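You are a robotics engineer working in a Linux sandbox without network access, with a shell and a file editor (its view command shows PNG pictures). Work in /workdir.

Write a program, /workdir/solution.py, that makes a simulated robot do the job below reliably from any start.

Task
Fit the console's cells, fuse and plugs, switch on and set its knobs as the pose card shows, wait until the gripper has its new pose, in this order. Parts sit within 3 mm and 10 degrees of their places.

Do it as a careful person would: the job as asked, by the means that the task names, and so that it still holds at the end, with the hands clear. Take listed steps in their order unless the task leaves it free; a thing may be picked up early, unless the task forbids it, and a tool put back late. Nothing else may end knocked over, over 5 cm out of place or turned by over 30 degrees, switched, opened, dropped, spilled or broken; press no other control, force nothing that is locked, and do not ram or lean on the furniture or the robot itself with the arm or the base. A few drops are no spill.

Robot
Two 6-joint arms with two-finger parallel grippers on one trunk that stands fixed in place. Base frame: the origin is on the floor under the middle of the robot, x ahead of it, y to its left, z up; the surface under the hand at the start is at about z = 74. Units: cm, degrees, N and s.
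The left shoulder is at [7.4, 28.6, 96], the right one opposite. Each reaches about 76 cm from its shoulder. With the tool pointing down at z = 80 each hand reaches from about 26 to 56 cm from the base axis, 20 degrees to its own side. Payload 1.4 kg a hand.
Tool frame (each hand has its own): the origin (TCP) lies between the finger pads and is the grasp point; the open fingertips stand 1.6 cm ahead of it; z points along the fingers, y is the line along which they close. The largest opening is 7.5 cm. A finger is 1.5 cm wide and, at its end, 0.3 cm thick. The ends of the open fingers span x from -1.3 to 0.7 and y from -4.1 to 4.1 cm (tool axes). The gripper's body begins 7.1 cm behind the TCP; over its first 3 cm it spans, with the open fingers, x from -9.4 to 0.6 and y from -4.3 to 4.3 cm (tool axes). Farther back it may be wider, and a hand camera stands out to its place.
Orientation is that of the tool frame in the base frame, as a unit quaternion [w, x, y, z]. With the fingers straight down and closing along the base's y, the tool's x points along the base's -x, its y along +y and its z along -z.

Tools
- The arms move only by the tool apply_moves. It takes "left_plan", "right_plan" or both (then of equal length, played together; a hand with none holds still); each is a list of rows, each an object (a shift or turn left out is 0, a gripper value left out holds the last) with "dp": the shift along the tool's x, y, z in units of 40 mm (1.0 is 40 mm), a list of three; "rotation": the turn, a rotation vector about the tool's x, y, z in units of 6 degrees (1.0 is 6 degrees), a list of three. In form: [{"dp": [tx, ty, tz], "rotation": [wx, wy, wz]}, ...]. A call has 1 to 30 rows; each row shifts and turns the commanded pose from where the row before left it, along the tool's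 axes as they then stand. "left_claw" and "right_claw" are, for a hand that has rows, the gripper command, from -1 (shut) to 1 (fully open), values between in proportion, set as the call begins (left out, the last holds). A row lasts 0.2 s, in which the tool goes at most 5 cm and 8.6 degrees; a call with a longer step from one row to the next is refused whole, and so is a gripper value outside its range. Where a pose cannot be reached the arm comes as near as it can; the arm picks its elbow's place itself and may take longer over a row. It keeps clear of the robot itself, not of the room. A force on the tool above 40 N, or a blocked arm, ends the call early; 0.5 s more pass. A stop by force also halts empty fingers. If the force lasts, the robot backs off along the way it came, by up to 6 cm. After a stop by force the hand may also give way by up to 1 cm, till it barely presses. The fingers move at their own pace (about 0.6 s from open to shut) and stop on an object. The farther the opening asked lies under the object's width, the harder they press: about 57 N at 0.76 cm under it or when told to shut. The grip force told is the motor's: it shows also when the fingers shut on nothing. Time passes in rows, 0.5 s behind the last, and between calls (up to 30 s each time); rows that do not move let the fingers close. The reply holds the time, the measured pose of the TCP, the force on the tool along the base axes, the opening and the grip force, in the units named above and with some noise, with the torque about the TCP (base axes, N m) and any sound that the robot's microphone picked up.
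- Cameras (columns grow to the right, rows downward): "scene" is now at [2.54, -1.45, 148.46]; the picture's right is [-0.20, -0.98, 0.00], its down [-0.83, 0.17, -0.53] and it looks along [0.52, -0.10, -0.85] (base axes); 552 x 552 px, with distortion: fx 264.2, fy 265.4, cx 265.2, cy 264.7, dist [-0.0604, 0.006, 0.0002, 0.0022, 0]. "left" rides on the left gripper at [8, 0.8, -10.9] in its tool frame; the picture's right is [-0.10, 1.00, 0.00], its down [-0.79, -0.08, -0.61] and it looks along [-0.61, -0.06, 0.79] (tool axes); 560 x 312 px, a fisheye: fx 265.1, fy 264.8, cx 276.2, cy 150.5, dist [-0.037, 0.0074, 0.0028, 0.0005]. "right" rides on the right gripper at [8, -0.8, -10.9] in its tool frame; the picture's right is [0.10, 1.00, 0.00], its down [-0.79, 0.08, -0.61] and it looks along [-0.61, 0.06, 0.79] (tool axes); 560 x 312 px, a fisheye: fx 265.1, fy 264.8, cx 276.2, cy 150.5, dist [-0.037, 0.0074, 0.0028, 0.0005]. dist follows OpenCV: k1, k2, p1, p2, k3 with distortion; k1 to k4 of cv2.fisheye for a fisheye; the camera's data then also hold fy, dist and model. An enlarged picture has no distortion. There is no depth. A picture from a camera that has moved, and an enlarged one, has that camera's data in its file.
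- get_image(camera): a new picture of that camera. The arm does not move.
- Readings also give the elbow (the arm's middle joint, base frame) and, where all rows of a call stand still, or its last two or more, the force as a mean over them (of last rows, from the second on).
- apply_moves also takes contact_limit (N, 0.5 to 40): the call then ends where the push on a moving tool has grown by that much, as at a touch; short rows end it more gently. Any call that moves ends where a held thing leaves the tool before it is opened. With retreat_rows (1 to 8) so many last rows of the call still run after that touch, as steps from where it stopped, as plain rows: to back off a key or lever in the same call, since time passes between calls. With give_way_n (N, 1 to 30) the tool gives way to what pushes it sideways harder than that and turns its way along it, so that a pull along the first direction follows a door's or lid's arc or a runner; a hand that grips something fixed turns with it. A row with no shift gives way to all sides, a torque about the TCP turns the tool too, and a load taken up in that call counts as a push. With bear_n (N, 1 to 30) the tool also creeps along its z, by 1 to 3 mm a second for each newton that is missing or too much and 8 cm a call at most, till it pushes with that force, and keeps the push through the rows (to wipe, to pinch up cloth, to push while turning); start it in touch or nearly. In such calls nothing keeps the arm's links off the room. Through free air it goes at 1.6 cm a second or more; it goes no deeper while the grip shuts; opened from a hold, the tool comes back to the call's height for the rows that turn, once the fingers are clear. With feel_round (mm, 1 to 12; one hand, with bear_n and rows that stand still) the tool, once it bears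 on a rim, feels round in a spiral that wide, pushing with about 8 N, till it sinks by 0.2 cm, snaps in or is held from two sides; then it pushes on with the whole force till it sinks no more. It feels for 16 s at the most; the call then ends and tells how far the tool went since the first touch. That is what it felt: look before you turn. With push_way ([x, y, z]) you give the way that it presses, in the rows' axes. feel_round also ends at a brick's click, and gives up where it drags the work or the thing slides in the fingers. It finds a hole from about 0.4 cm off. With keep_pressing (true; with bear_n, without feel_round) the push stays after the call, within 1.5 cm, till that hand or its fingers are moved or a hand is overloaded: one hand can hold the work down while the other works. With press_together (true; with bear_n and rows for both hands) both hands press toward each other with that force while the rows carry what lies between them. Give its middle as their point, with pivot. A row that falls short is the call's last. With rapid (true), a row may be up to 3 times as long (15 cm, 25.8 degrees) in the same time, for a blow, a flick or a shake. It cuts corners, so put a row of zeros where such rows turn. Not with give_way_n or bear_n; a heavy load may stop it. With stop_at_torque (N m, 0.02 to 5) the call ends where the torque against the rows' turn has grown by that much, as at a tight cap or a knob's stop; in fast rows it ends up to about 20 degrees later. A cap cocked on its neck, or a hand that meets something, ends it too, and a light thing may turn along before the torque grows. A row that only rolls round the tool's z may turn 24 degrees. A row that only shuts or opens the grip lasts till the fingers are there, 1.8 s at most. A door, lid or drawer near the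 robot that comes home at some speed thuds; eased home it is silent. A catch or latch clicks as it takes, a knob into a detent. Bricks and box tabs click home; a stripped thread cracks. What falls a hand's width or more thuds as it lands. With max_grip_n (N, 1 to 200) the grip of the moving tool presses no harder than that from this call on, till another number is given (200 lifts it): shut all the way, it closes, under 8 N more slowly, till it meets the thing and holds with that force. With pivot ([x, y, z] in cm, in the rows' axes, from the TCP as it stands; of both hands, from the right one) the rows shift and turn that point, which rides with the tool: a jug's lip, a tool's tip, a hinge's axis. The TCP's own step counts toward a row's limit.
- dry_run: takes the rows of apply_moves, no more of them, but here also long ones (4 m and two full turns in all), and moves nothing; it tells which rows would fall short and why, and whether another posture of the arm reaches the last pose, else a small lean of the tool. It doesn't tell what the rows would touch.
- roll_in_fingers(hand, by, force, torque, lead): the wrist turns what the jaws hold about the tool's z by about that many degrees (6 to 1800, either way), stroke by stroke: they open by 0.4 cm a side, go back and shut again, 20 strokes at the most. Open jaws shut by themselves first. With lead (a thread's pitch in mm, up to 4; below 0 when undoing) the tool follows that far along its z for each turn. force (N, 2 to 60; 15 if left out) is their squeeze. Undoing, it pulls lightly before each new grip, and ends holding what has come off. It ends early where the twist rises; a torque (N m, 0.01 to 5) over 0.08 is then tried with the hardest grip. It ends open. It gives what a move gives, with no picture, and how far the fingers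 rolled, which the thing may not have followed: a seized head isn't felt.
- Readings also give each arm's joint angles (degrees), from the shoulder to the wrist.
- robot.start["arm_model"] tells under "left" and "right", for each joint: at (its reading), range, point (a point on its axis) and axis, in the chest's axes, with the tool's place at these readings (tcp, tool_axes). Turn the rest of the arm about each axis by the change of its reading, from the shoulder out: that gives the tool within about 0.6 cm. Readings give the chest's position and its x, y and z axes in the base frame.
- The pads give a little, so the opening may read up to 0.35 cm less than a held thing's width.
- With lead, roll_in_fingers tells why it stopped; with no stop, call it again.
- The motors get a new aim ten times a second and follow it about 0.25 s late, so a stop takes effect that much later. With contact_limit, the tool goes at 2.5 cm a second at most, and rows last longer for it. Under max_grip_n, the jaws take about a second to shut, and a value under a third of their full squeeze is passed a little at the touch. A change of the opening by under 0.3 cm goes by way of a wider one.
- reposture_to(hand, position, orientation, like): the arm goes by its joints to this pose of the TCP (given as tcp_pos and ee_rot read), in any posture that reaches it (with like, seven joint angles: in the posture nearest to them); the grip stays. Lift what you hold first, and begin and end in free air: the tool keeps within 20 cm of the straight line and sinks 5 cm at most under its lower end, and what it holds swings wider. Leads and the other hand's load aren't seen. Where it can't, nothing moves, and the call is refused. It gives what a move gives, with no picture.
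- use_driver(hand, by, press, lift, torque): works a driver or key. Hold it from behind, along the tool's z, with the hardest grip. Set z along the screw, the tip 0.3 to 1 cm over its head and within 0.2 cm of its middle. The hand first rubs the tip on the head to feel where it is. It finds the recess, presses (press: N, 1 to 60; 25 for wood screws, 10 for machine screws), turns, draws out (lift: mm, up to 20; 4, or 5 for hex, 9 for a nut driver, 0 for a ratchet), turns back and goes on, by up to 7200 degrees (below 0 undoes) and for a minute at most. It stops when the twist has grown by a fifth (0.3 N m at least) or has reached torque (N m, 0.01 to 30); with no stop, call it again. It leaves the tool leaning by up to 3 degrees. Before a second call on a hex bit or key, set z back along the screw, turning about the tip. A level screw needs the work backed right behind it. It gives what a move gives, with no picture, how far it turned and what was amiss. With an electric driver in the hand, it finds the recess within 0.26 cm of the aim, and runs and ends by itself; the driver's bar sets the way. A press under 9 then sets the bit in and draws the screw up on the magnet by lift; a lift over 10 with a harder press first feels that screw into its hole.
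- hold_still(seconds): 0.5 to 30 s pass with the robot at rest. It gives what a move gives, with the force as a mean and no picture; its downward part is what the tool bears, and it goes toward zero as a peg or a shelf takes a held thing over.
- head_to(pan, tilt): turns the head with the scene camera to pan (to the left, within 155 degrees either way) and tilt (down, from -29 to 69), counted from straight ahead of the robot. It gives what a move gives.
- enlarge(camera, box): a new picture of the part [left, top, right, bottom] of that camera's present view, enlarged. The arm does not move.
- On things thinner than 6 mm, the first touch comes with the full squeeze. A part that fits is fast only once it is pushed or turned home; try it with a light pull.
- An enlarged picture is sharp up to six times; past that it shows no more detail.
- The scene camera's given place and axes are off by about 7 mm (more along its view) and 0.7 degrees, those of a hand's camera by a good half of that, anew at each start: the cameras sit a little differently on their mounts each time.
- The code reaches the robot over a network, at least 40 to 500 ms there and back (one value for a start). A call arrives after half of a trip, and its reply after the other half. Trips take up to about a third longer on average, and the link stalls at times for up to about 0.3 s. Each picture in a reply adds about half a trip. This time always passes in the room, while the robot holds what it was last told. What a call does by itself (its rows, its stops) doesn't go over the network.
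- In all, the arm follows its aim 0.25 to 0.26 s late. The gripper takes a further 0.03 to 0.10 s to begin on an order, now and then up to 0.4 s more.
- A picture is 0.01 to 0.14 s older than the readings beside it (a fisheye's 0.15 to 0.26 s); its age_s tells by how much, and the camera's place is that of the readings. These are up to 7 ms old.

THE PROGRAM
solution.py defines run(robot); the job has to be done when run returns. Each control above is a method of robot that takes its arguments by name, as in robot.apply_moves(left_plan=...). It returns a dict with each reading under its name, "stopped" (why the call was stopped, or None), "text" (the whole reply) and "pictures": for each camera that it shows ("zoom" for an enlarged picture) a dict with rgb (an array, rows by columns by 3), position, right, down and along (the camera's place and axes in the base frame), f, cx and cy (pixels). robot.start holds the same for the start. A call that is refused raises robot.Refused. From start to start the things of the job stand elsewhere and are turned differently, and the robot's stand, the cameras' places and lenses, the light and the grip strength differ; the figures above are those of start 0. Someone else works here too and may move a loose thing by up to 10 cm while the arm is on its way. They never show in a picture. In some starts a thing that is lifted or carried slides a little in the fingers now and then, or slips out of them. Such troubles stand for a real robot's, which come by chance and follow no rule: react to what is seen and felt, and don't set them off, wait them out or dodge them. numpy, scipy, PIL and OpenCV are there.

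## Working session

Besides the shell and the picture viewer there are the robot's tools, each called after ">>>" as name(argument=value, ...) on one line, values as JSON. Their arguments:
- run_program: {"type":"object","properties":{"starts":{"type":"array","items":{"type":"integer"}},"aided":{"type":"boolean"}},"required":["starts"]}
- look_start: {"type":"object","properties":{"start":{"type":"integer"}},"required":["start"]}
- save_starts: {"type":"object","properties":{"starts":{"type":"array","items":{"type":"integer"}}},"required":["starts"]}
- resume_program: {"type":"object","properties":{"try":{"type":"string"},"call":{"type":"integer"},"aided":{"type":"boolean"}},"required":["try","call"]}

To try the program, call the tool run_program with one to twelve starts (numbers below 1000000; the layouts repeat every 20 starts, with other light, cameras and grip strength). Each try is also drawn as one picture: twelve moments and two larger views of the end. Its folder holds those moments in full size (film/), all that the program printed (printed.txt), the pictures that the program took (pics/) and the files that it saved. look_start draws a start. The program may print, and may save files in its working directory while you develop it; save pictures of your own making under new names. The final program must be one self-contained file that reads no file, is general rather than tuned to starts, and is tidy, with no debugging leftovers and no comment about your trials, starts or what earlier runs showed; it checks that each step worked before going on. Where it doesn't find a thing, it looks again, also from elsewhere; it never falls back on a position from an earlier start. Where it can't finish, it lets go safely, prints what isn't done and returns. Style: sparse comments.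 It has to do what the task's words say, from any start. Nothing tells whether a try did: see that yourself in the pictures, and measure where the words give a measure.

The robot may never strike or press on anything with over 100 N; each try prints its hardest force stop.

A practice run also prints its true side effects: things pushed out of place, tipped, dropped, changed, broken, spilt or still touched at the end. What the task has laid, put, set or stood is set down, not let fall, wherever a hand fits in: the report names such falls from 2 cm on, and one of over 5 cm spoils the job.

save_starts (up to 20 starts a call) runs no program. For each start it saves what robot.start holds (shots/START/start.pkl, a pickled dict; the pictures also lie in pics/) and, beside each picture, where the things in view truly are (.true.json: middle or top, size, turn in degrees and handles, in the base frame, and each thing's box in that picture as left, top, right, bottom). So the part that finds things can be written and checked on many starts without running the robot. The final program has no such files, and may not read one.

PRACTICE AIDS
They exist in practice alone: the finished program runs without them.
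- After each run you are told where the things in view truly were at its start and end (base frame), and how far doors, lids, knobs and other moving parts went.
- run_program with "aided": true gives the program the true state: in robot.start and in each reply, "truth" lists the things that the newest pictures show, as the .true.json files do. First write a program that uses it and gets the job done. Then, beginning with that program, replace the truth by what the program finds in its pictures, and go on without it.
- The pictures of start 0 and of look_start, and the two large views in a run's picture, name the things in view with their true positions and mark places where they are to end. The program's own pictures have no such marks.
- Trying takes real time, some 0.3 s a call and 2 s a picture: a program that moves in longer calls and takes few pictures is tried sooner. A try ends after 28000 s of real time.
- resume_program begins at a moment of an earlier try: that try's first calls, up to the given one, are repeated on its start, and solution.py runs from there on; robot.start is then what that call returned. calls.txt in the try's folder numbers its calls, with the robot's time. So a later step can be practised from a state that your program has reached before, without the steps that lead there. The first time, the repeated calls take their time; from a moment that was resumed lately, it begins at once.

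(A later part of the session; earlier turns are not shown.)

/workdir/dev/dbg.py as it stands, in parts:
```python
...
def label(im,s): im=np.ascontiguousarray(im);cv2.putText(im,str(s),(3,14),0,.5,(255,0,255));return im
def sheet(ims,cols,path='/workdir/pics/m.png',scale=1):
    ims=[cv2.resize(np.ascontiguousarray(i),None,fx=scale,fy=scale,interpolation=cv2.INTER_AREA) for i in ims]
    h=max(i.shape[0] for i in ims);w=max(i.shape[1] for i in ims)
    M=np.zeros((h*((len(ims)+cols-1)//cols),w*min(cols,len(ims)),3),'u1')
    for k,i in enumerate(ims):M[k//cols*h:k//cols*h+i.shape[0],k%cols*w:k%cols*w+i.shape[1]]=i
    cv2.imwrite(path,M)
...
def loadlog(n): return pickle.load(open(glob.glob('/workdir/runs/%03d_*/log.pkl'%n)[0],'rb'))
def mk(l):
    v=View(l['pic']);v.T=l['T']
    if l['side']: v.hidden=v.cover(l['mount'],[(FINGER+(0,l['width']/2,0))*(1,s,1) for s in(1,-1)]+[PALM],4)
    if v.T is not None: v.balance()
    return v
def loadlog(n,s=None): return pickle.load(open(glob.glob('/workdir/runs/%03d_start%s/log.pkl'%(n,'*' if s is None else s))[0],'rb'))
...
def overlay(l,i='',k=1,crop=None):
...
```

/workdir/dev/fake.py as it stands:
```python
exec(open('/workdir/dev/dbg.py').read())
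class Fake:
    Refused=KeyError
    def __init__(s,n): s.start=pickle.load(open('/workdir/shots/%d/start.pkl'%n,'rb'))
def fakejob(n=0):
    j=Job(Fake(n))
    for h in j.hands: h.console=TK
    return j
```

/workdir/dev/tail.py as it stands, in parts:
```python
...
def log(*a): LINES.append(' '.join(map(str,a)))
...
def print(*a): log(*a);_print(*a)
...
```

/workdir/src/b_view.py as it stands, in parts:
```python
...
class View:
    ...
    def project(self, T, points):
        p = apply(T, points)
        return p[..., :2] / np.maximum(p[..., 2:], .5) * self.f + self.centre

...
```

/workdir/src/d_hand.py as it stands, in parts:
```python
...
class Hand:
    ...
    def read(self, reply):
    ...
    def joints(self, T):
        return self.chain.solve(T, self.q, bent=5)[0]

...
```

View /workdir/pics/m.png

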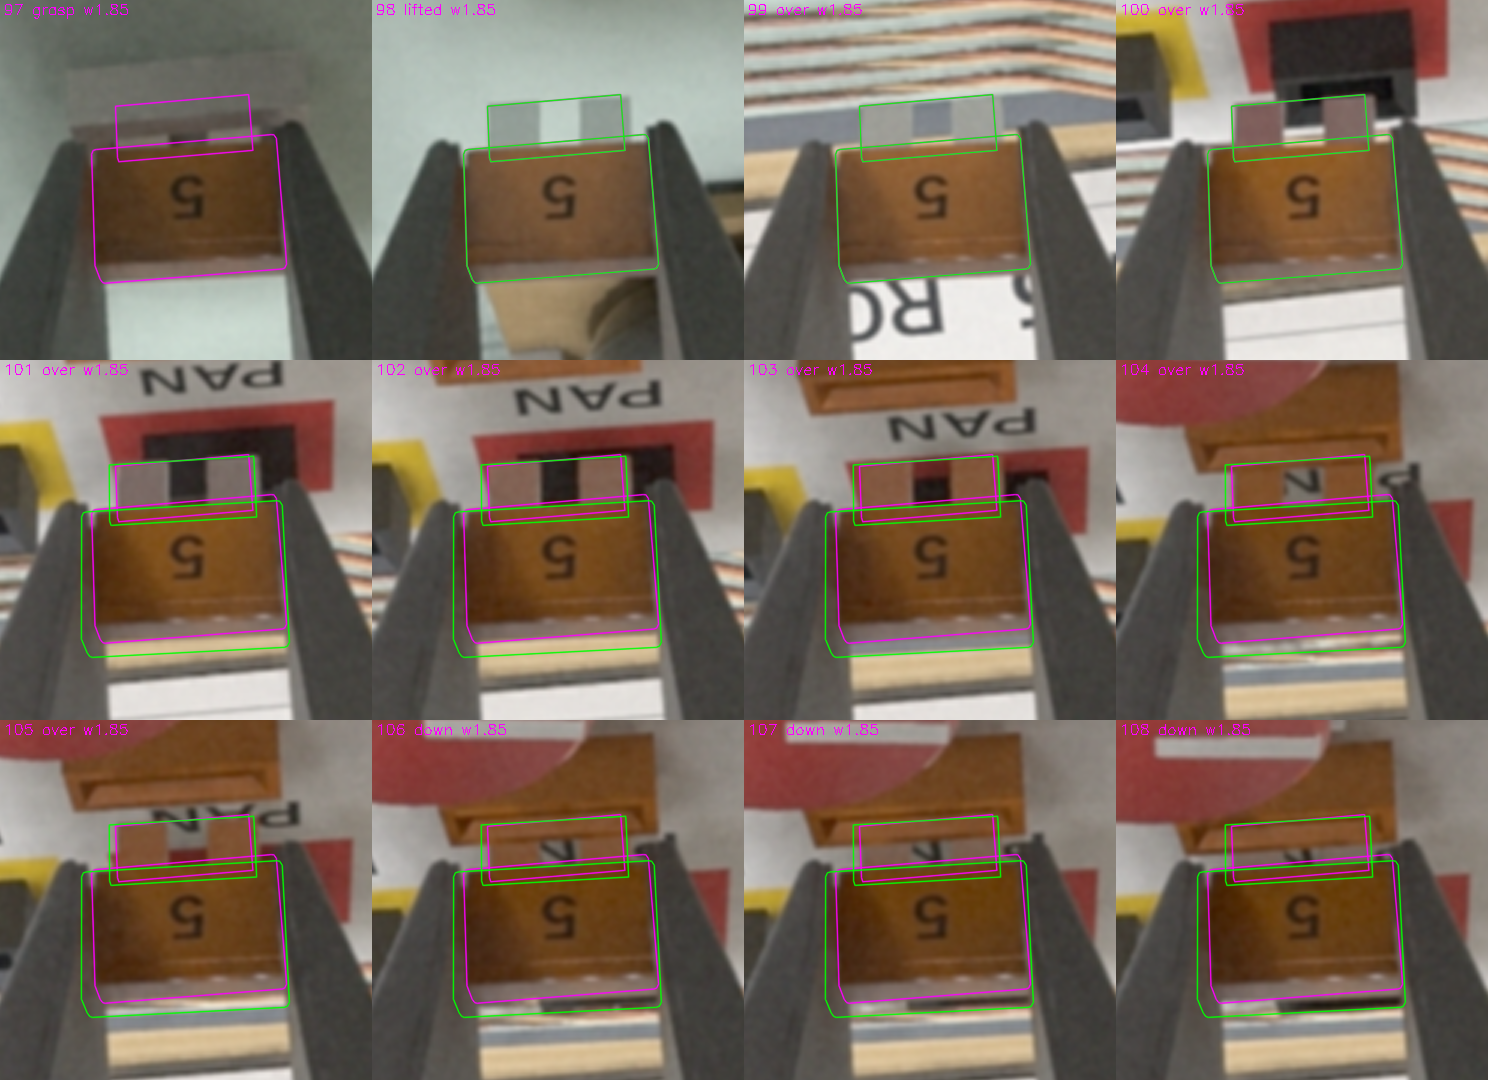

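```bash
cd /workdir && f=runs/019_start25/log.txt; n=$(grep -n "== take fuse" $f | head -1 | cut -d: -f1); m=$(grep -n "Trying" $f | head -1 | cut -d: -f1); grep "^fuse\|^calib" $f | head -3; sed -n "${n},$((m+14))p" $f | grep -v "odd" | cut -c1-140 | head -75
```

```text
fuse [-19.52  -3.96  -3.35] 0.1 1.0
calibrate [-0.35  0.25  0.19] [-0.08  0.06 -0.1 ] 0.9928057553956835
calibrate [ 0.14 -0.35 -0.58] [ 0.14 -0.    0.04] 0.9797297297297297
== take fuse left lean 27
    recheck fuse 81 98 81 98 [-0.    0.03 -0.02  0.15  0.08 -0.03]
  guide [ 0.21 -0.   -2.23] [0.47 0.01 0.01] (148, 0.9)
    nudge [ 0.18  0.    3.25 -3.68  0.    0.  ] err [ 0.09  0.24 -0.18 -0.13  0.02 -0.01] F [-1.28  0.55  0.9 ]
    recheck fuse 83 102 84 102 [ 0.    0.06 -0.03  0.16 -0.02 -0.13]
  guide [ 0.18  0.   -0.79] [ 0.05 -0.18  0.09] (116, 0.87)
    nudge [ 0.16 -0.    1.15 -1.26  0.    0.  ] err [-0.14  0.13 -0.26  0.25  0.01  0.02] F [-0.72  0.98 -0.4 ]
    recheck fuse 83 103 84 103 [-0.    0.01 -0.    0.26  0.06  0.15]
  guide [ 0.13  0.08 -0.29] [ 0.01 -0.19  0.08] (111, 0.84)
    nudge [ 0.15 -0.    0.75 -0.99  0.    0.  ] err [-0.04  0.02 -0.61  0.56  0.13  0.05] F [-0.07  0.07 -0.1 ]
    recheck fuse 78 104 78 104 [ 0.    0.02 -0.01  0.1  -0.05 -0.18]
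  guide [ 0.13 -0.05 -0.27] [-0.22 -0.37  0.12] (107, 0.8)
    nudge [ 0.09 -0.    0.6  -0.52  0.    0.  ] err [-0.15 -0.03  0.31 -0.09 -0.26 -0.12] F [-0.65  0.91  0.4 ]
    recheck fuse 71 105 73 105 [-0.01 -0.04  0.02  0.04  0.25  0.26]
  guide [0.01 0.15 0.15] [-0.06 -0.1   0.28] (99, 0.75)
held off [-0.21  0.05 -0.17  0.16  0.06 -0.21] width 1.84
    recheck fuse 66 105 72 109 [ 0.05 -0.4   0.28  0.51 -1.25 -0.99]
    recheck fuse 90 105 46 105 [ 0.02 -0.31 -0.68  0.02  0.23  0.11]
  guide [-0.04  0.16 -1.26] [0.64 0.1  0.06] (216, 0.83)
    nudge [ 0.    0.    1.87 -2.29  0.    0.  ] err [ 0.09  0.2  -0.05  0.38  0.14  0.05] F [-0.36  0.91  0.1 ]
    recheck fuse 92 105 92 106 [ 0.04 -0.06  0.07  2.53 -0.52 -0.03]
  guide [-0.04  0.21 -0.21] [0.75 0.12 0.01] (188, 0.8)
    nudge [ 0.    0.    0.66 -1.18  0.    0.  ] err [ 0.04  0.02  0.35 -0.33 -0.06  0.03] F [-0.36  0.21  1.  ]
    recheck fuse 93 105 94 106 [ 0.03 -0.11  0.12  2.42 -0.06 -0.11]
  guide [0.02 0.03 0.18] [0.32 0.02 0.01] (181, 0.8)
    nudge [ 0.   -0.   -0.4   0.38  0.    0.  ] err [-0.13  0.02 -0.35  0.15 -0.04 -0.11] F [ 0.72 -1.41  0.3 ]
    recheck fuse 83 105 85 107 [ 0.04 -0.73  0.46 -1.47 -1.5  -1.18]
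  guide [ 0.06 -0.1  -0.18] [ 0.09 -0.07  0.04] (179, 0.81)
    nudge [ 0.    0.    0.34 -0.11  0.    0.  ] err [ 0.03  0.11  0.98 -0.97 -0.04 -0.08] F [ 1.44 -1.82  1.2 ]
    recheck fuse 69 105 73 107 [ 0.02 -0.22  0.16  1.99  0.38 -0.16]
  guide [0.02 0.06 0.52] [0.39 0.03 0.02] (182, 0.81)
    nudge [ 0.    0.   -1.17  1.15  0.    0.  ] err [ 0.18 -0.16 -1.1   0.56  0.13  0.09] F [0.44 4.46 0.3 ]
    recheck fuse 94 105 55 106 [ 0.02 -0.33 -0.47  0.06  0.09  0.42]
  guide [ 0.11 -0.26 -0.69] [-0.23 -0.21  0.02] (183, 0.83)
    nudge [ 0.    0.    1.29 -0.72  0.    0.  ] err [ 0.03  0.13  0.49 -0.47  0.09  0.07] F [0.55 1.42 1.5 ]
    recheck fuse 88 105 90 107 [ 0.03 -0.16  0.16  3.22 -0.06 -0.06]
  guide [0.02 0.08 0.32] [ 0.43 -0.01 -0.01] (184, 0.81)
    nudge [ 0.04 -0.   -0.68  0.58  0.    0.  ] err [ 0.07 -0.32  0.    0.41 -0.08  0.03] F [ 1.83 -4.72 -0.3 ]
    recheck fuse 73 105 86 104 [-0.01 -0.83  0.53 -1.38 -0.03  0.1 ]
  guide [-0.02  0.06 -0.32] [ 0.42 -0.    0.03] (184, 0.8)
    nudge [ 0.   -0.    0.8  -0.99  0.    0.  ] err [-0.    0.44 -0.27  0.12 -0.12  0.02] F [-0.74  2.68  1.  ]
    recheck fuse 88 105 90 107 [ 0.03 -0.17  0.16  2.97 -0.01 -0.32]
  guide [-0.05  0.08  0.37] [0.47 0.1  0.06] (184, 0.79)
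    nudge [ 0.   -0.   -0.78  0.62  0.    0.  ] err [-0.04 -0.52 -0.83  0.79  0.02 -0.1 ] F [ 0.33 -3.96 -0.3 ]
    recheck fuse 91 105 46 105 [ 0.03 -0.29 -0.69  0.02 -0.21 -0.22]
  guide [ 0.05 -0.23 -0.94] [-0.24 -0.14  0.09] (203, 0.84)
    nudge [ 0.   -0.    1.1  -0.62  0.    0.  ] err [ 0.03  0.46  0.57 -0.81 -0.14  0.12] F [-0.54  3.74  1.2 ]
    recheck fuse 84 105 87 107 [ 0.03 -0.19  0.18  3.1   0.07 -0.26]
  guide [-0.1   0.09  0.39] [0.49 0.2  0.11] (187, 0.79)
    nudge [-0.06 -0.   -0.81  0.59  0.    0.  ] err [-0.23 -0.5  -0.12  0.4   0.06 -0.07] F [ 0.67 -2.89 -0.1 ]
    recheck fuse 80 105 64 96 [-0.36 -3.47  1.69 -1.39 -0.48 -0.34]
  guide [-0.01 -0.12 -0.62] [0.03 0.01 0.12] (190, 0.82)
    nudge [-0.05  0.    1.34 -1.16  0.    0.  ] err [ 0.02  0.18  0.7  -0.72 -0.01  0.11] F [-0.21 -0.07  2.2 ]
    recheck fuse 73 105 73 107 [ 0.02 -0.25  0.19  2.21  0.46 -0.19]
  guide [-0.08  0.1   0.5 ] [0.34 0.25 0.03] (187, 0.79)
    nudge [-0.05  0.   -1.08  0.89  0.    0.  ] err [ 0.03 -0.26 -0.53  0.28  0.   -0.18] F [-1.08  1.47  0.7 ]
    recheck fuse 84 105 92 105 [-0.03 -0.93  0.6  -1.73 -0.06  0.56]
  guide [ 0.03 -0.2  -0.5 ] [-0.25  0.01  0.1 ] (185, 0.83)
    nudge [ 0.    0.    0.99 -0.59  0.    0.  ] err [ 0.12  0.21  0.4  -0.34  0.    0.13] F [-1.37  1.89  0.8 ]
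    recheck fuse 81 105 85 106 [ 0.03 -0.15  0.16  3.07  0.24 -0.24]
  guide [-0.07  0.11  0.4 ] [0.4  0.27 0.06] (187, 0.79)
    nudge [ 0.    0.   -0.83  0.61  0.    0.  ] err [ 0.02 -0.18 -0.75  0.69 -0.1  -0.09] F [-0.6   2.68 -0.7 ]
    recheck fuse 93 105 92 105 [ 0.05 -0.01  0.07  2.77 -1.29 -0.65]
  guide [ 0.01 -0.1  -0.51] [-0.03  0.11  0.09] (190, 0.82)
    nudge [ 0.    0.    1.1  -0.94  0.    0.  ] err [ 0.01  0.28  0.37 -0.24 -0.04  0.03] F [-0.87  1.4   0.6 ]
Trying again: the left hand does not come to its place
    recheck fuse 96 105 93 104 [ 0.03  0.14 -0.02  2.19 -1.15 -1.42]
  guide [-0.11 -0.02 -1.81] [ 0.04 -0.29  0.19] (80, 1.0)
    nudge [-0.11  0.    2.73 -3.35  0.    0.  ] err [ 0.01  0.29  1.01  0.05 -0.09 -0.05] F [ 0.8  -1.76  0.2 ]
    recheck fuse 97 105 99 106 [ 0.05 -0.05  0.12  4.7  -1.49 -1.79]
  guide [-0.36  0.66  0.15] [0.69 0.06 0.14] (39, 1.0)
    nudge [ 0.    0.   -1.08 -0.3   0.    0.  ] err [-0.01 -0.21  0.37 -0.47  0.09  0.03] F [-0.36  0.63 -0.8 ]
    recheck fuse 98 105 98 105 [ 0.04  0.04  0.06  3.49 -1.07 -1.11]
  guide [ 0.06 -0.03 -0.5 ] [-0.73 -0.8   0.11] (51, 1.0)
    nudge [ 0.    1.4  -1.91  1.52  0.    0.  ] err [ 0.1  -0.76  0.69 -0.37  0.09  0.07] F [ 1.87 -2.66  0.  ]
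```

```bash
cd /workdir && f=runs/019_start24/log.txt; n=$(grep -n "== take yellow" $f | head -1 | cut -d: -f1); grep -n "Trying\|>> call\|^==" $f | sed -n '14,60p' | cut -c1-150; sed -n "${n},$((n+75))p" $f | grep -v "odd" | cut -c1-140 | grep -v recheck | head -52
```

```text
223:== take red plug right lean 33
255:   >> call 286 apply_moves  ['heard: snap']
257:== take yellow plug right lean 24
274:Trying again: the right hand does not come to its place
301:== take yellow plug right lean 24
320:Trying again: the right hand does not come to its place
321:   >> call 358 apply_moves stopped in row 4 (right hand): the force on the tool passed its limit at 40 N (the readings are from after the stop); t
326:== take yellow plug right lean 27
539:Trying again: the yellow plug does not go in
562:== take yellow plug right lean 24
564:Trying again: the yellow plug is not where it was
570:== take yellow plug right lean 24
572:Trying again: the yellow plug is not where it was
576:== take yellow plug right lean 24
== take yellow plug right lean 24
  guide [-0.05  0.3  -2.17] [0.53 0.23 0.03] (293, 0.9)
    nudge [-0.28  1.7   1.19 -3.39  0.    0.  ] err [ 0.07  0.57  0.13 -0.11  0.12  0.13] F [-0.43  0.85  0.3 ]
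  guide [-0.21  0.18 -0.42] [0.56 0.31 0.32] (267, 0.9)
    nudge [ 0.   -0.    1.72 -3.28  0.    0.  ] err [-0.08 -0.01  0.02  0.11 -0.12 -0.12] F [-0.57  0.28  0.  ]
  guide [-0.13  0.1   0.09] [-0.16 -0.63  0.27] (261, 0.91)
held off [-0.13  0.01 -0.06 -0.61  0.83 -0.25] width 1.09
  guide [-0.3  -0.12 -2.35] [-0.31 -0.89  0.12] (164, 0.98)
    nudge [ 0.19  3.72 -4.45  1.68  0.    0.  ] err [-0.08 -1.09  6.59 -2.03 -0.17 -0.08] F [19.47 -4.5  11.5 ]
  guide [-1.4   0.31  1.08] [ 1.08  3.04 -0.03] None
Trying again: the right hand does not come to its place
  guide [-1.43  0.41 -1.07] [ 1.06  2.49 -0.32] (99, 0.94)
    nudge [ 0.67  0.    0.74 -4.22  0.    1.36] err [-0.38  0.1   1.05  0.89  0.1  -0.9 ] F [-1.7   0.56  0.7 ]
  guide [-1.21  0.26 -0.56] [0.34 1.51 0.05] (100, 0.93)
    nudge [ 0.67  0.   -0.34 -1.97  0.    1.02] err [-0.28 -0.08  0.56  0.55  0.06 -0.58] F [1.48 0.5  0.9 ]
  guide [-0.7   0.1  -0.52] [-0.32  0.52  0.31] (111, 0.98)
    nudge [ 0.43  0.    0.88 -2.75  0.    0.66] err [0.01 0.08 0.18 0.46 0.34 0.11] F [-0.15  0.99  0.2 ]
  guide [-0.37  0.15 -0.19] [-0.97 -0.28  0.59] (106, 0.97)
    nudge [-0.17  1.26 -2.15  1.7  -0.66  0.  ] err [-0.34  0.1   0.41 -0.44  0.24 -0.21] F [ 1.56 -1.41  0.4 ]
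  guide [-0.12 -0.01 -0.06] [-0.38  0.13  0.54] (111, 0.97)
    nudge [ 0.11  0.    2.11 -3.48  0.    0.  ] err [ 0.31  0.02 -0.17  0.46  0.09  0.18] F [-0.71  0.28  1.  ]
  down [-0.16  0.03 -0.75 -0.94 -0.58  0.61] [-0.71  0.28  1.  ]
    nudge [-0.2   1.42 -1.69  1.45 -0.72 -0.55] err [-0.25 -0.02  0.41 -0.66  0.34 -0.09] F [ 0.85 -1.27 -0.4 ]
  down [-0.   -0.04 -0.34 -0.4  -0.14  0.1 ] [ 0.85 -1.27 -0.4 ]
    nudge [ 0.05  0.    0.86 -1.31  0.    0.  ] err [ 0.24 -0.01 -0.26  0.44 -0.01  0.01] F [0.21 0.64 0.5 ]
  down [-0.05 -0.01 -0.18 -0.5  -0.26  0.06] [0.21 0.64 0.5 ]
blue plug [ 9.4  10.84 -3.31] 0.6 1.0
green plug [ 1.   10.85 -3.31] -0.5 0.94
yellow plug [14.05 10.85 -3.3 ] -1.5 0.76
== take yellow plug right lean 24
  guide [ 0.2  -0.08 -2.26] [ 0.26  0.14 -0.69] (271, 0.83)
    nudge [ 0.15 -0.    3.96 -5.73  0.63  0.87] err [-0.12  0.13 -0.09  0.07 -0.1   0.1 ] F [0.28 0.57 0.8 ]
  guide [ 0.    0.03 -0.89] [-0.68 -0.97  0.12] (254, 0.86)
    nudge [ 0.    1.48 -1.3   1.01  0.    0.  ] err [-0.02  0.22  0.12 -0.31  0.08 -0.05] F [ 0.93 -1.48  0.6 ]
  guide [-0.01 -0.01 -0.24] [-0.13 -0.08  0.19] (254, 0.88)
    nudge [ 0.   -0.    0.9  -1.41  0.    0.  ] err [-0.13 -0.03 -0.39  0.45 -0.05  0.  ] F [-0.78 -0.07 -0.2 ]
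  guide [ 0.04 -0.06 -0.16] [-0.38 -0.38  0.21] (263, 0.91)
held off [-0.08 -0.05  0.01 -0.51  0.45 -0.12] width 1.09
  guide [-2.63  1.07  0.63] [ 2.33  4.57 -0.25] (176, 0.99)
    nudge [ 0.06  1.94 -5.73  0.68  0.61  0.  ] err [-0.03 -0.03 -1.7  -0.2   0.07 -0.14] F [ 9.13 -2.43  2.9 ]
  guide [-1.62  0.49  0.17] [ 0.23  1.29 -0.11] (139, 0.92)
Trying again: the right hand does not come to its place
   >> call 358 apply_moves stopped in row 4 (right hand): the force on the tool passed its limit at 40 N (the readings are from after the st
blue plug [ 9.41 10.84 -3.31] 1.5 1.0
green plug [ 1.   10.85 -3.31] -6.7 0.97
yellow plug [14.46 11.11 -3.3 ] 59.0 0.71
== take yellow plug right lean 27
  guide [ 0.6   0.77 -2.56] [ -0.26  -0.96 -39.44] (193, 0.61)
    nudge [ 0.06 -1.09  2.34 -3.68  0.13  5.73] err [ 0.35  0.57 -0.25 -0.11 -0.02  0.14] F [-0.64  1.48  0.7 ]
  guide [ 0.45  0.79 -1.78] [  0.3   -0.08 -34.49] (244, 0.78)
    nudge [ 0.07 -1.14  2.38 -3.8   0.31  5.73] err [-0.   -0.06  0.36 -0.49 -0.22 -0.1 ] F [-0.36  1.62 -1.2 ]
```

```bash
cd /workdir && cat > dev/nstat.py <<'E'
import re,glob,sys,numpy as np
np.set_printoptions(precision=2,suppress=True,linewidth=170)
num=lambda s:np.array(re.findall(r'-?\d+\.?\d*',s),float)
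for f in sorted(sum([glob.glob('/workdir/runs/%s*/log.txt'%a) for a in sys.argv[1:]],[])):
    side=None;D={'left':[],'right':[]};prev=None;last=''
    for l in open(f):
        if l.startswith('=='): side='left' if 'left' in l else 'right';prev=None
        if l.startswith('    nudge'):
            a,b,F=[num(x) for x in re.findall(r'\[(.*?)\]',l)]
            if prev is not None and last.startswith('  guide'): D[side].append((a,b,prev))
            prev=a+b
        if not l.startswith('    '):
            last=l
            if not l.startswith('  guide'): prev=None
    for s in D:
        if len(D[s])<5: continue
        a,b,p=np.array(D[s]).transpose(1,0,2);o=b*np.sign(a)
        rev=(a*p<0)&(np.abs(p)>.1)&(a!=0);con=(a*p>0)&(np.abs(p)>.1)
        m=lambda k:np.array([np.median(o[k[:,j],j]) if k[:,j].sum()>1 else np.nan for j in range(4)])
        print(f.split('/')[-2],'%-5s'%s,len(a),'rev',m(rev),'con',m(con),'rms',np.sqrt((b**2).mean(0))[:4])
E
python3 dev/nstat.py 018 019
```

```text
018_start14 left  19 rev [  nan -0.52 -0.21 -0.17] con [  nan   nan -0.39  0.15] rms [0.09 0.3  0.61 0.5 ]
018_start14 right 76 rev [ 0.25 -0.32  0.07  0.09] con [ 0.03  0.01 -0.04 -0.18] rms [0.13 0.17 0.62 0.48]
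018_start15 left  13 rev [  nan   nan  0.8  -0.26] con [-0.07   nan -0.83 -0.24] rms [0.12 0.23 1.01 0.53]
018_start15 right 58 rev [ 0.26 -0.24 -0.04 -0.04] con [-0.04  0.1  -0.08 -0.05] rms [0.1  0.13 0.4  0.36]
018_start16 left  20 rev [0.31  nan 0.64 0.4 ] con [ 0.01 -0.29  0.11 -0.08] rms [0.14 0.23 0.9  0.51]
018_start16 right 92 rev [ 0.2  -0.34  0.1   0.17] con [ 0.03  0.49 -0.07 -0.03] rms [0.11 0.5  1.11 0.62]
018_start17 left  9 rev [  nan   nan -0.22 -0.14] con [-0.04   nan -0.07  0.07] rms [0.15 0.23 0.37 0.28]
018_start17 right 67 rev [ 0.29 -0.62  0.36  0.14] con [-0.01   nan -0.1   0.08] rms [0.1  0.32 1.01 0.72]
018_start18 left  16 rev [ nan  nan 0.23 0.22] con [-0.04   nan -0.12 -0.09] rms [0.11 0.24 0.67 0.49]
018_start18 right 65 rev [ 0.21 -0.27  0.05 -0.02] con [-0.07 -0.14 -0.24 -0.14] rms [0.09 0.21 0.71 0.56]
018_start19 left  9 rev [  nan   nan -0.55 -0.34] con [ nan  nan -0.1  0. ] rms [0.05 0.15 0.41 0.31]
018_start19 right 65 rev [0.24  nan 0.37 0.14] con [-0.01  0.12 -0.09 -0.06] rms [0.12 0.18 0.73 0.47]
019_start20 left  17 rev [  nan   nan -0.06  0.31] con [-0.1    nan -0.13 -0.21] rms [0.13 0.29 0.8  0.53]
019_start20 right 73 rev [ 0.18 -0.21 -0.02  0.12] con [ 0.   -0.17 -0.12 -0.06] rms [0.1  0.29 0.51 0.37]
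019_start21 left  46 rev [ 0.17 -0.33  0.41  0.3 ] con [ 0.03 -0.2   0.68  0.25] rms [0.1  0.33 0.88 0.58]
019_start21 right 24 rev [0.25  nan 0.02 0.1 ] con [-0.01   nan -0.08 -0.18] rms [0.11 0.11 0.3  0.26]
019_start22 left  9 rev [  nan   nan -0.8  -0.52] con [ 0.02   nan -0.16 -0.29] rms [0.08 0.38 0.76 0.47]
019_start22 right 52 rev [0.23  nan 0.1  0.12] con [-0.04 -0.26 -0.1  -0.07] rms [0.13 0.16 0.39 0.3 ]
019_start23 left  14 rev [  nan -1.15 -2.15 -0.86] con [ 0.05 -4.25 -0.35 -0.16] rms [0.15 2.82 5.09 2.87]
019_start23 right 72 rev [ 0.25 -0.24  0.68  0.34] con [-0.01 -0.1  -0.08 -0.03] rms [0.1  0.38 0.85 0.58]
019_start24 left  8 rev [  nan   nan -0.39 -0.11] con [ nan  nan 0.09 0.22] rms [0.04 0.08 0.66 0.48]
019_start24 right 86 rev [ 0.27   nan  0.04 -0.13] con [ 0.   -0.05  0.04 -0.01] rms [0.12 0.28 0.62 0.41]
019_start25 left  28 rev [ nan  nan 0.36 0.37] con [-0.01 -0.07 -0.15  0.01] rms [0.11 0.28 0.53 0.47]
019_start25 right 24 rev [  nan   nan -0.26 -0.2 ] con [-0.01   nan -0.06 -0.1 ] rms [0.09 0.15 0.35 0.28]
019_start26 left  14 rev [ nan  nan 0.61 0.4 ] con [ 0.03   nan -0.03  0.03] rms [0.09 0.21 0.72 0.61]
019_start26 right 72 rev [ 0.21 -0.36 -0.35 -0.23] con [ 0.01 -0.8  -0.19 -0.1 ] rms [0.12 0.24 0.49 0.37]
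019_start27 left  19 rev [0.24  nan 0.51 0.46] con [-0.07   nan  0.1   0.08] rms [0.12 0.16 0.73 0.53]
019_start27 right 60 rev [ 0.21   nan -0.11 -0.07] con [-0.05   nan -0.01 -0.1 ] rms [0.11 0.11 0.44 0.42]
```

```bash
cd /workdir && python3 - <<'E'
exec(open('/workdir/dev/fake.py').read())
L=loadlog(19,24)
k=[i for i,l in enumerate(L) if l['part']=='yellow plug']
h=fakejob(4).hands[1]
for i in k[:22]:
    l=L[i];print(i,l['tag'],l['n'],'part',(l['pose']@l['held'])[:3,3],'q',np.degrees(h.joints(l['reading'])).round(1),'cmd',np.degrees(h.joints(l['command'])).round(1))
sel=[k[0],k[1],k[2],k[3],k[4],k[5]]+k[16:18]
sheet([overlay(L[i],i) for i in sel],4,scale=.68)
E
sed -n 262,275p runs/019_start24/log.txt | cut -c1-150
```

```text
133 lifted 304 part [13.35 10.96  0.46] q [  7.   22.7 113.1  17.2  75.5 -37.8] cmd [  7.   21.5 112.7  17.8  75.6 -37.8]
134 over 306 part [-7.31  4.37  3.19] q [ 27.5  61.7  35.7  51.7  83.3 -18. ] cmd [ 27.8  63.   34.3  52.8  83.5 -17.5]
135 over 308 part [-8.5   4.72  3.65] q [ 27.5  64.9  30.1  51.9  83.4 -17.9] cmd [ 27.5  65.8  29.7  52.1  82.9 -17.8]
136 over 310 part [-7.4   4.29  0.22] q [ 27.6  67.5  32.3  51.5  83.2 -18. ] cmd [ 28.   69.4  25.1  53.9  83.2 -17.9]
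137 over 312 part [15.35 10.07  3.69] q [  6.3  19.8 108.1  30.1  75.9 -39.4] cmd [  6.7  18.3 108.3  28.1  74.9 -38.7]
138 over 314 part [15.03 10.41 -0.93] q [  6.1  24.2 114.5  17.9  75.6 -39.3] cmd [  6.7  24.6 114.2  16.5  75.  -38.3]
139 over 316 part [14.81 10.57 -1.44] q [  6.4  24.3 116.3  14.6  75.7 -38.8] cmd [  6.9  24.3 116.2  13.7  75.4 -38. ]
140 over 318 part [14.3  10.73 -1.48] q [  6.7  24.2 116.5  13.1  75.8 -38.4] cmd [  7.2  24.3 115.7  12.5  75.6 -37.7]
141 over 320 part [13.97 10.68 -1.81] q [  7.2  24.3 117.5  10.8  76.1 -37.6] cmd [  7.4  24.3 118.   10.2  75.7 -37.3]
142 over 322 part [13.72 10.84 -1.94] q [  6.7  25.7 115.8  12.1  75.7 -37.8] cmd [  6.5  26.4 115.1  12.7  75.2 -37.5]
143 down 324 part [13.76 10.8  -2.55] q [  7.1  25.7 117.7   9.1  75.8 -37.6] cmd [  7.3  25.9 118.3   8.5  75.6 -37.7]
144 down 326 part [13.6  10.87 -2.96] q [  6.7  27.1 116.5   9.9  75.4 -38.3] cmd [  6.4  27.9 115.7  10.6  74.9 -38.7]
145 down 328 part [13.65 10.83 -3.13] q [  6.9  27.1 117.    9.   75.4 -38.3] cmd [  7.2  27.3 117.7   8.4  75.3 -38.4]
153 lifted 351 part [14.26 10.8   0.76] q [  6.9  20.6 115.2  16.7  77.2 -35.2] cmd [  6.9  19.8 114.3  17.6  77.  -35.3]
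154 over 353 part [-9.27  5.12  5.46] q [ 27.6  65.1  26.7  55.9  83.8 -17.9] cmd [ 27.7  65.9  27.3  56.5  83.7 -17.5]
155 over 355 part [-6.17  3.53  0.67] q [ 27.7  65.   34.8  52.7  82.8 -17.9] cmd [ 27.6  63.1  34.9  50.7  83.  -18.1]
156 over 357 part [-7.18  4.11  1.13] q [ 27.7  66.9  27.3  53.3  83.5 -18. ] cmd [ 28.   67.7  28.5  53.8  83.8 -17.9]
157 over 359 part [-6.9   4.03  0.98] q [ 27.5  62.7  35.3  49.3  83.5 -17.9] cmd [ 27.5  62.7  35.3  49.3  83.5 -17.9]
171 lifted 391 part [14.22 11.1   0.17] q [  4.2  24.9 110.3  23.6  68.5 -55.7] cmd [  4.1  24.4 109.5  24.3  68.3 -55.9]
172 over 393 part [-8.66  5.15  5.07] q [ 27.1  60.1  37.   48.9  82.9 -17.5] cmd [ 27.5  60.7  37.1  49.3  83.2 -17.2]
173 over 395 part [-9.05  5.16  3.12] q [ 27.2  61.6  41.2  45.2  83.  -17.5] cmd [ 27.6  61.2  41.1  44.9  82.5 -17.8]
174 over 397 part [-8.41  4.81  1.35] q [ 27.4  60.3  46.   42.3  83.  -17.4] cmd [ 27.8  58.8  47.5  40.9  82.8 -17.6]
  guide [-0.21  0.18 -0.42] [0.56 0.31 0.32] (267, 0.9)
    nudge [ 0.   -0.    1.72 -3.28  0.    0.  ] err [-0.08 -0.01  0.02  0.11 -0.12 -0.12] F [-0.57  0.28  0.  ]
    recheck yellow plug 93 120 84 120 [ 0.12 -0.02  0.09 -1.09  0.04 -1.38]
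  guide [-0.13  0.1   0.09] [-0.16 -0.63  0.27] (261, 0.91)
held off [-0.13  0.01 -0.06 -0.61  0.83 -0.25] width 1.09
    recheck yellow plug 104 120 94 120 [ 0.04 -0.08  0.01 -1.71  0.33  2.56]
    odd [ 0.    0.25 -1.34  1.04  0.    0.02]
    recheck yellow plug 108 120 105 120 [ 0.04 -0.07  0.   -1.46  0.01  2.98]
  guide [-0.3  -0.12 -2.35] [-0.31 -0.89  0.12] (164, 0.98)
    nudge [ 0.19  3.72 -4.45  1.68  0.    0.  ] err [-0.08 -1.09  6.59 -2.03 -0.17 -0.08] F [19.47 -4.5  11.5 ]
    recheck yellow plug 110 120 109 120 [ 0.08 -0.06  0.02 -0.91 -0.27  2.99]
  guide [-1.4   0.31  1.08] [ 1.08  3.04 -0.03] None
Trying again: the right hand does not come to its place
    odd [ 0.12 -0.73  0.   -2.95 -1.07  0.28]
```

View /workdir/pics/m.png

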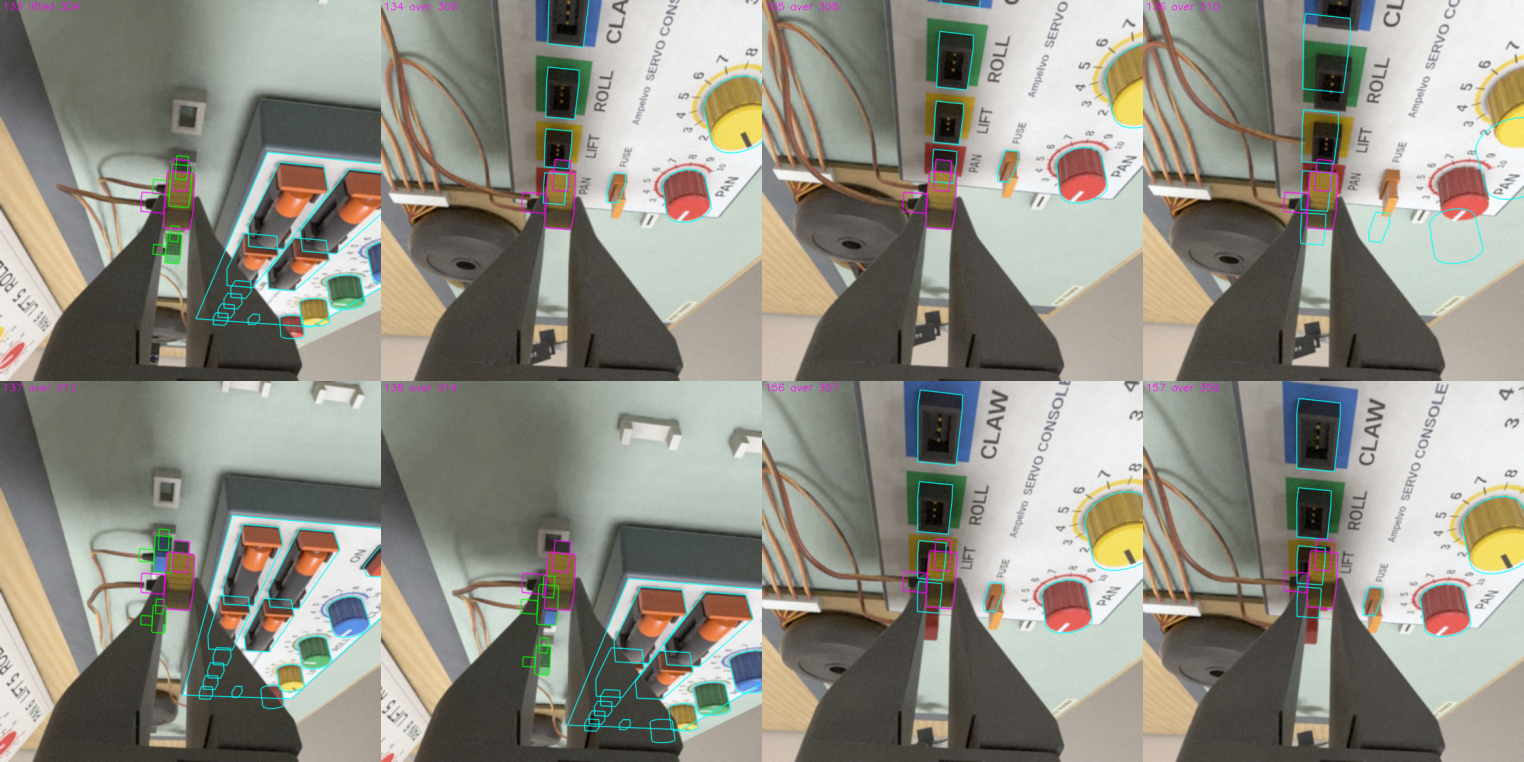

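```bash
cd /workdir && sed -n '305,311p;353,359p' runs/019_start24/calls.txt | cut -c1-260; sed -n 310,322p runs/019_start24/log.txt | cut -c1-260; python3 - <<'E'
exec(open('/workdir/dev/fake.py').read())
h=fakejob(4).hands[1]
print(np.degrees(h.chain.low),np.degrees(h.chain.high))
for r,s in [(18,k) for k in range(14,20)]+[(19,k) for k in range(20,28)]:
    L=loadlog(r,s);out=[]
    for name in ('fuse','red plug','yellow plug','green plug','blue plug'):
        K=[l for l in L if l['part']==name and l['tag']=='down']
        if K:
            l=K[0];hh=fakejob(4).hands[l['side']=='right'];q=np.degrees(hh.joints(l['reading']))
            out.append('%s lean%2.0f J2 %2.0f J4 %2.0f'%(name[:3],np.degrees(np.arccos(-l['pose'][2,2])),q[1],q[2]))
    print(s,' | '.join(out))
E
```

```text
305 317.6 s apply_moves
306 317.7 s enlarge
307 319.1 s apply_moves
308 319.2 s enlarge
309 320.7 s apply_moves
310 320.7 s enlarge
311 327.5 s apply_moves
353 369.5 s enlarge
354 371.1 s apply_moves
355 371.1 s enlarge
356 372.8 s apply_moves
357 372.9 s enlarge
358 374.5 s apply_moves
359 374.6 s enlarge
    nudge [ 0.   -0.    0.9  -1.41  0.    0.  ] err [-0.13 -0.03 -0.39  0.45 -0.05  0.  ] F [-0.78 -0.07 -0.2 ]
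    recheck yellow plug 101 120 91 120 [ 0.17 -0.02  0.11  0.07 -0.02  1.71]
  guide [ 0.04 -0.06 -0.16] [-0.38 -0.38  0.21] (263, 0.91)
held off [-0.08 -0.05  0.01 -0.51  0.45 -0.12] width 1.09
    recheck yellow plug 118 120 115 116 [-0.47  0.02 -0.36  0.41 -0.51 -0.78]
    recheck yellow plug 97 120 96 117 [-0.43  0.06 -0.31  1.36 -0.3  -0.08]
  guide [-2.63  1.07  0.63] [ 2.33  4.57 -0.25] (176, 0.99)
    nudge [ 0.06  1.94 -5.73  0.68  0.61  0.  ] err [-0.03 -0.03 -1.7  -0.2   0.07 -0.14] F [ 9.13 -2.43  2.9 ]
    recheck yellow plug 100 120 98 117 [-0.35  0.1  -0.26  3.24 -0.87  1.18]
  guide [-1.62  0.49  0.17] [ 0.23  1.29 -0.11] (139, 0.92)
Trying again: the right hand does not come to its place
   >> call 358 apply_moves stopped in row 4 (right hand): the force on the tool passed its limit at 40 N (the readings are from after the stop); the commanded pose is now the measured one ['stopped in row 4 (right hand): the force on the tool passed its limit 
    odd [ 0.    0.   -0.25  1.21  0.    0.  ]
[-145.  -85.    5.  -85.    5. -115.] [170. 115. 172.  85. 175. 115.]
14 fus lean34 J2 64 J4 47 | red lean37 J2 65 J4 44 | yel lean31 J2 61 J4 48 | gre lean24 J2 61 J4 47 | blu lean15 J2 62 J4 44
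15 fus lean27 J2 65 J4 43 | red lean37 J2 63 J4 48 | yel lean32 J2 59 J4 52 | gre lean21 J2 64 J4 40 | blu lean16 J2 60 J4 47
16 fus lean27 J2 64 J4 45 | red lean41 J2 61 J4 53 | yel lean30 J2 65 J4 40 | gre lean25 J2 60 J4 50 | blu lean16 J2 62 J4 43
17 fus lean31 J2 62 J4 51 | red lean38 J2 65 J4 44 | yel lean31 J2 62 J4 46 | gre lean24 J2 61 J4 46 | blu lean15 J2 64 J4 39
18 fus lean27 J2 64 J4 45 | red lean36 J2 69 J4 36 | yel lean31 J2 64 J4 44 | gre lean24 J2 60 J4 48 | blu lean17 J2 62 J4 44
19 fus lean31 J2 62 J4 50 | red lean34 J2 65 J4 40 | yel lean27 J2 62 J4 45 | gre lean21 J2 60 J4 49 | blu lean12 J2 63 J4 40
20 fus lean28 J2 66 J4 42 | red lean41 J2 68 J4 40 | yel lean34 J2 63 J4 47 | gre lean28 J2 61 J4 48 | blu lean20 J2 62 J4 43
21 fus lean32 J2 69 J4 38
22 fus lean31 J2 63 J4 48 | red lean35 J2 65 J4 42 | yel lean28 J2 62 J4 46 | gre lean21 J2 60 J4 46 | blu lean12 J2 64 J4 39
23 fus lean25 J2 75 J4 22 | red lean33 J2 68 J4 35 | yel lean28 J2 62 J4 45 | gre lean21 J2 61 J4 46 | blu lean12 J2 62 J4 43
24 fus lean27 J2 65 J4 43 | red lean35 J2 59 J4 54 | yel lean26 J2 26 J4 118
25 fus lean27 J2 60 J4 61
26 fus lean31 J2 64 J4 46 | red lean39 J2 64 J4 47 | yel lean31 J2 65 J4 42 | gre lean25 J2 61 J4 48 | blu lean20 J2 58 J4 53
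27 fus lean28 J2 66 J4 42 | red lean37 J2 64 J4 45 | yel lean28 J2 64 J4 43 | gre lean21 J2 62 J4 43 | blu lean16 J2 59 J4 49
```

```bash
cd /workdir && f=runs/019_start25/log.txt; m=$(grep -n "Trying" $f | head -1 | cut -d: -f1); sed -n "$m,\$p" $f | grep -v "odd\|nudge" | cut -c1-120 | head -60; python3 - <<'E'
exec(open('/workdir/dev/dbg.py').read())
ims=[]
def zoomat(l,p,i,w=70):
    v=mk(l);c=v.project(v.T,p).astype(int);k=int(round(150/w));im=overlay(l,i,k)
    y,x=max(0,c[1]-w)*k,max(0,c[0]-w)*k
    return label(cv2.resize(im[y:y+2*w*k,x:x+2*w*k],(300,300)),'%d %s'%(i,l['tag']))
L=loadlog(19,25)
k=[i for i,l in enumerate(L) if l['part']=='fuse'][-1]
T=[i for i in range(k+1,len(L)) if L[i]['side'] and L[i]['tag']=='take']
for i in [k-1,k,k+1]+T[:1]+T[-1:]: ims.append(zoomat(L[i],(-19.5,-4,-2.3),i,70 if L[i]['side'] else 25))
L=loadlog(19,24)
for i in (145,146,148,149,151): ims.append(zoomat(L[i],(13.6,10.8,-2.3),i,90 if L[i]['side'] else 25))
sheet(ims,5)
E
```

```text
Trying again: the left hand does not come to its place
    recheck fuse 96 105 93 104 [ 0.03  0.14 -0.02  2.19 -1.15 -1.42]
  guide [-0.11 -0.02 -1.81] [ 0.04 -0.29  0.19] (80, 1.0)
    recheck fuse 97 105 99 106 [ 0.05 -0.05  0.12  4.7  -1.49 -1.79]
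  guide [-0.36  0.66  0.15] [0.69 0.06 0.14] (39, 1.0)
    recheck fuse 98 105 98 105 [ 0.04  0.04  0.06  3.49 -1.07 -1.11]
  guide [ 0.06 -0.03 -0.5 ] [-0.73 -0.8   0.11] (51, 1.0)
    recheck fuse 97 105 98 105 [ 0.04 -0.01  0.09  4.27 -1.39 -1.71]
  guide [ 0.06 -0.04 -0.52] [-0.28 -0.51  0.1 ] (53, 1.0)
    recheck fuse 97 105 99 106 [ 0.04 -0.04  0.11  4.45 -1.39 -1.65]
  guide [-0.    0.01 -0.03] [-0.29 -0.42  0.19] (45, 1.0)
  down [-0.07  0.24 -0.6  -0.24 -0.45  0.18] [ 0.78 -0.06  0.3 ]
  down [ 0.05 -0.09 -0.63 -0.32 -0.41  0.25] [ 1.51 -1.89  0.3 ]
  down [ 0.1  -0.14 -0.6  -0.42 -0.46  0.28] [-0.36  0.49  2.4 ]
red plug [ 5.2  10.83 -3.3 ] 0.5 1.0
blue plug [ 9.4  10.83 -3.3 ] -0.3 0.97
green plug [ 1.   10.84 -3.31] 1.0 0.97
yellow plug [13.59 10.82 -3.3 ] 2.2 0.95
blue plug [ 9.39 10.86 -3.3 ] -1.3 1.0
red plug [ 5.2  10.87 -3.3 ] 2.0 0.96
green plug [ 0.99 10.87 -3.3 ] -2.2 0.95
yellow plug [13.6  10.82 -3.3 ] 5.1 0.92
yellow plug [13.59 10.82 -3.32] 0.3 0.97
blue plug [ 9.39 10.82 -3.32] 0.4 0.95
green plug [ 0.98 10.82 -3.34] -0.5 0.95
red plug [ 5.19 10.81 -3.32] -0.5 0.93
red plug [ 5.18 10.83 -3.33] 0.6 1.0
blue plug [ 9.39 10.83 -3.33] 0.2 1.0
green plug [ 0.98 10.82 -3.33] 0.4 0.97
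yellow plug [13.6  10.83 -3.3 ] -0.1 0.81
red plug [ 5.19 10.83 -3.33] -0.5 0.99
green plug [ 0.99 10.82 -3.32] 1.0 0.99
blue plug [ 9.4  10.84 -3.33] -0.1 0.97
Trying again: no fuse is in sight
red plug [ 5.19 10.83 -3.3 ] 0.3 1.0
blue plug [ 9.4  10.83 -3.31] -0.3 1.0
green plug [ 1.   10.84 -3.31] 0.8 0.97
yellow plug [13.59 10.82 -3.3 ] 3.0 0.92
blue plug [ 9.39 10.86 -3.3 ] -0.9 1.0
red plug [ 5.19 10.85 -3.3 ] 2.1 0.96
yellow plug [13.6  10.82 -3.3 ] 5.2 0.92
green plug [ 0.98 10.88 -3.3 ] 0.5 0.91
fuse [-19.    -5.26  -3.35] 46.1 0.67
== take fuse left lean 27
    recheck fuse 11 97 53 97 [ -0.29  -0.92   0.42  -0.39   0.69 -44.23]
Trying again: the fuse is not where it was
red plug [ 5.19 10.83 -3.3 ] 0.4 1.0
blue plug [ 9.4  10.83 -3.31] -0.0 1.0
green plug [ 1.   10.84 -3.31] 0.9 0.97
yellow plug [13.59 10.83 -3.3 ] 1.6 0.95
blue plug [ 9.39 10.86 -3.3 ] -1.1 1.0
red plug [ 5.19 10.87 -3.3 ] 2.1 0.96
yellow plug [13.61 10.82 -3.3 ] 4.7 0.92
green plug [ 0.99 10.87 -3.3 ] 0.2 0.91
fuse [-19.2   -5.19  -3.35] 77.2 0.56
== take fuse left lean 27
    recheck fuse 3 99 25 93 [ 0.2  -0.58 -0.11  0.06 -0.08 44.65]
Trying again: the fuse is not where it was
red plug [ 5.2  10.83 -3.3 ] 0.4 1.0
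blue plug [ 9.39 10.83 -3.3 ] -0.2 1.0
```

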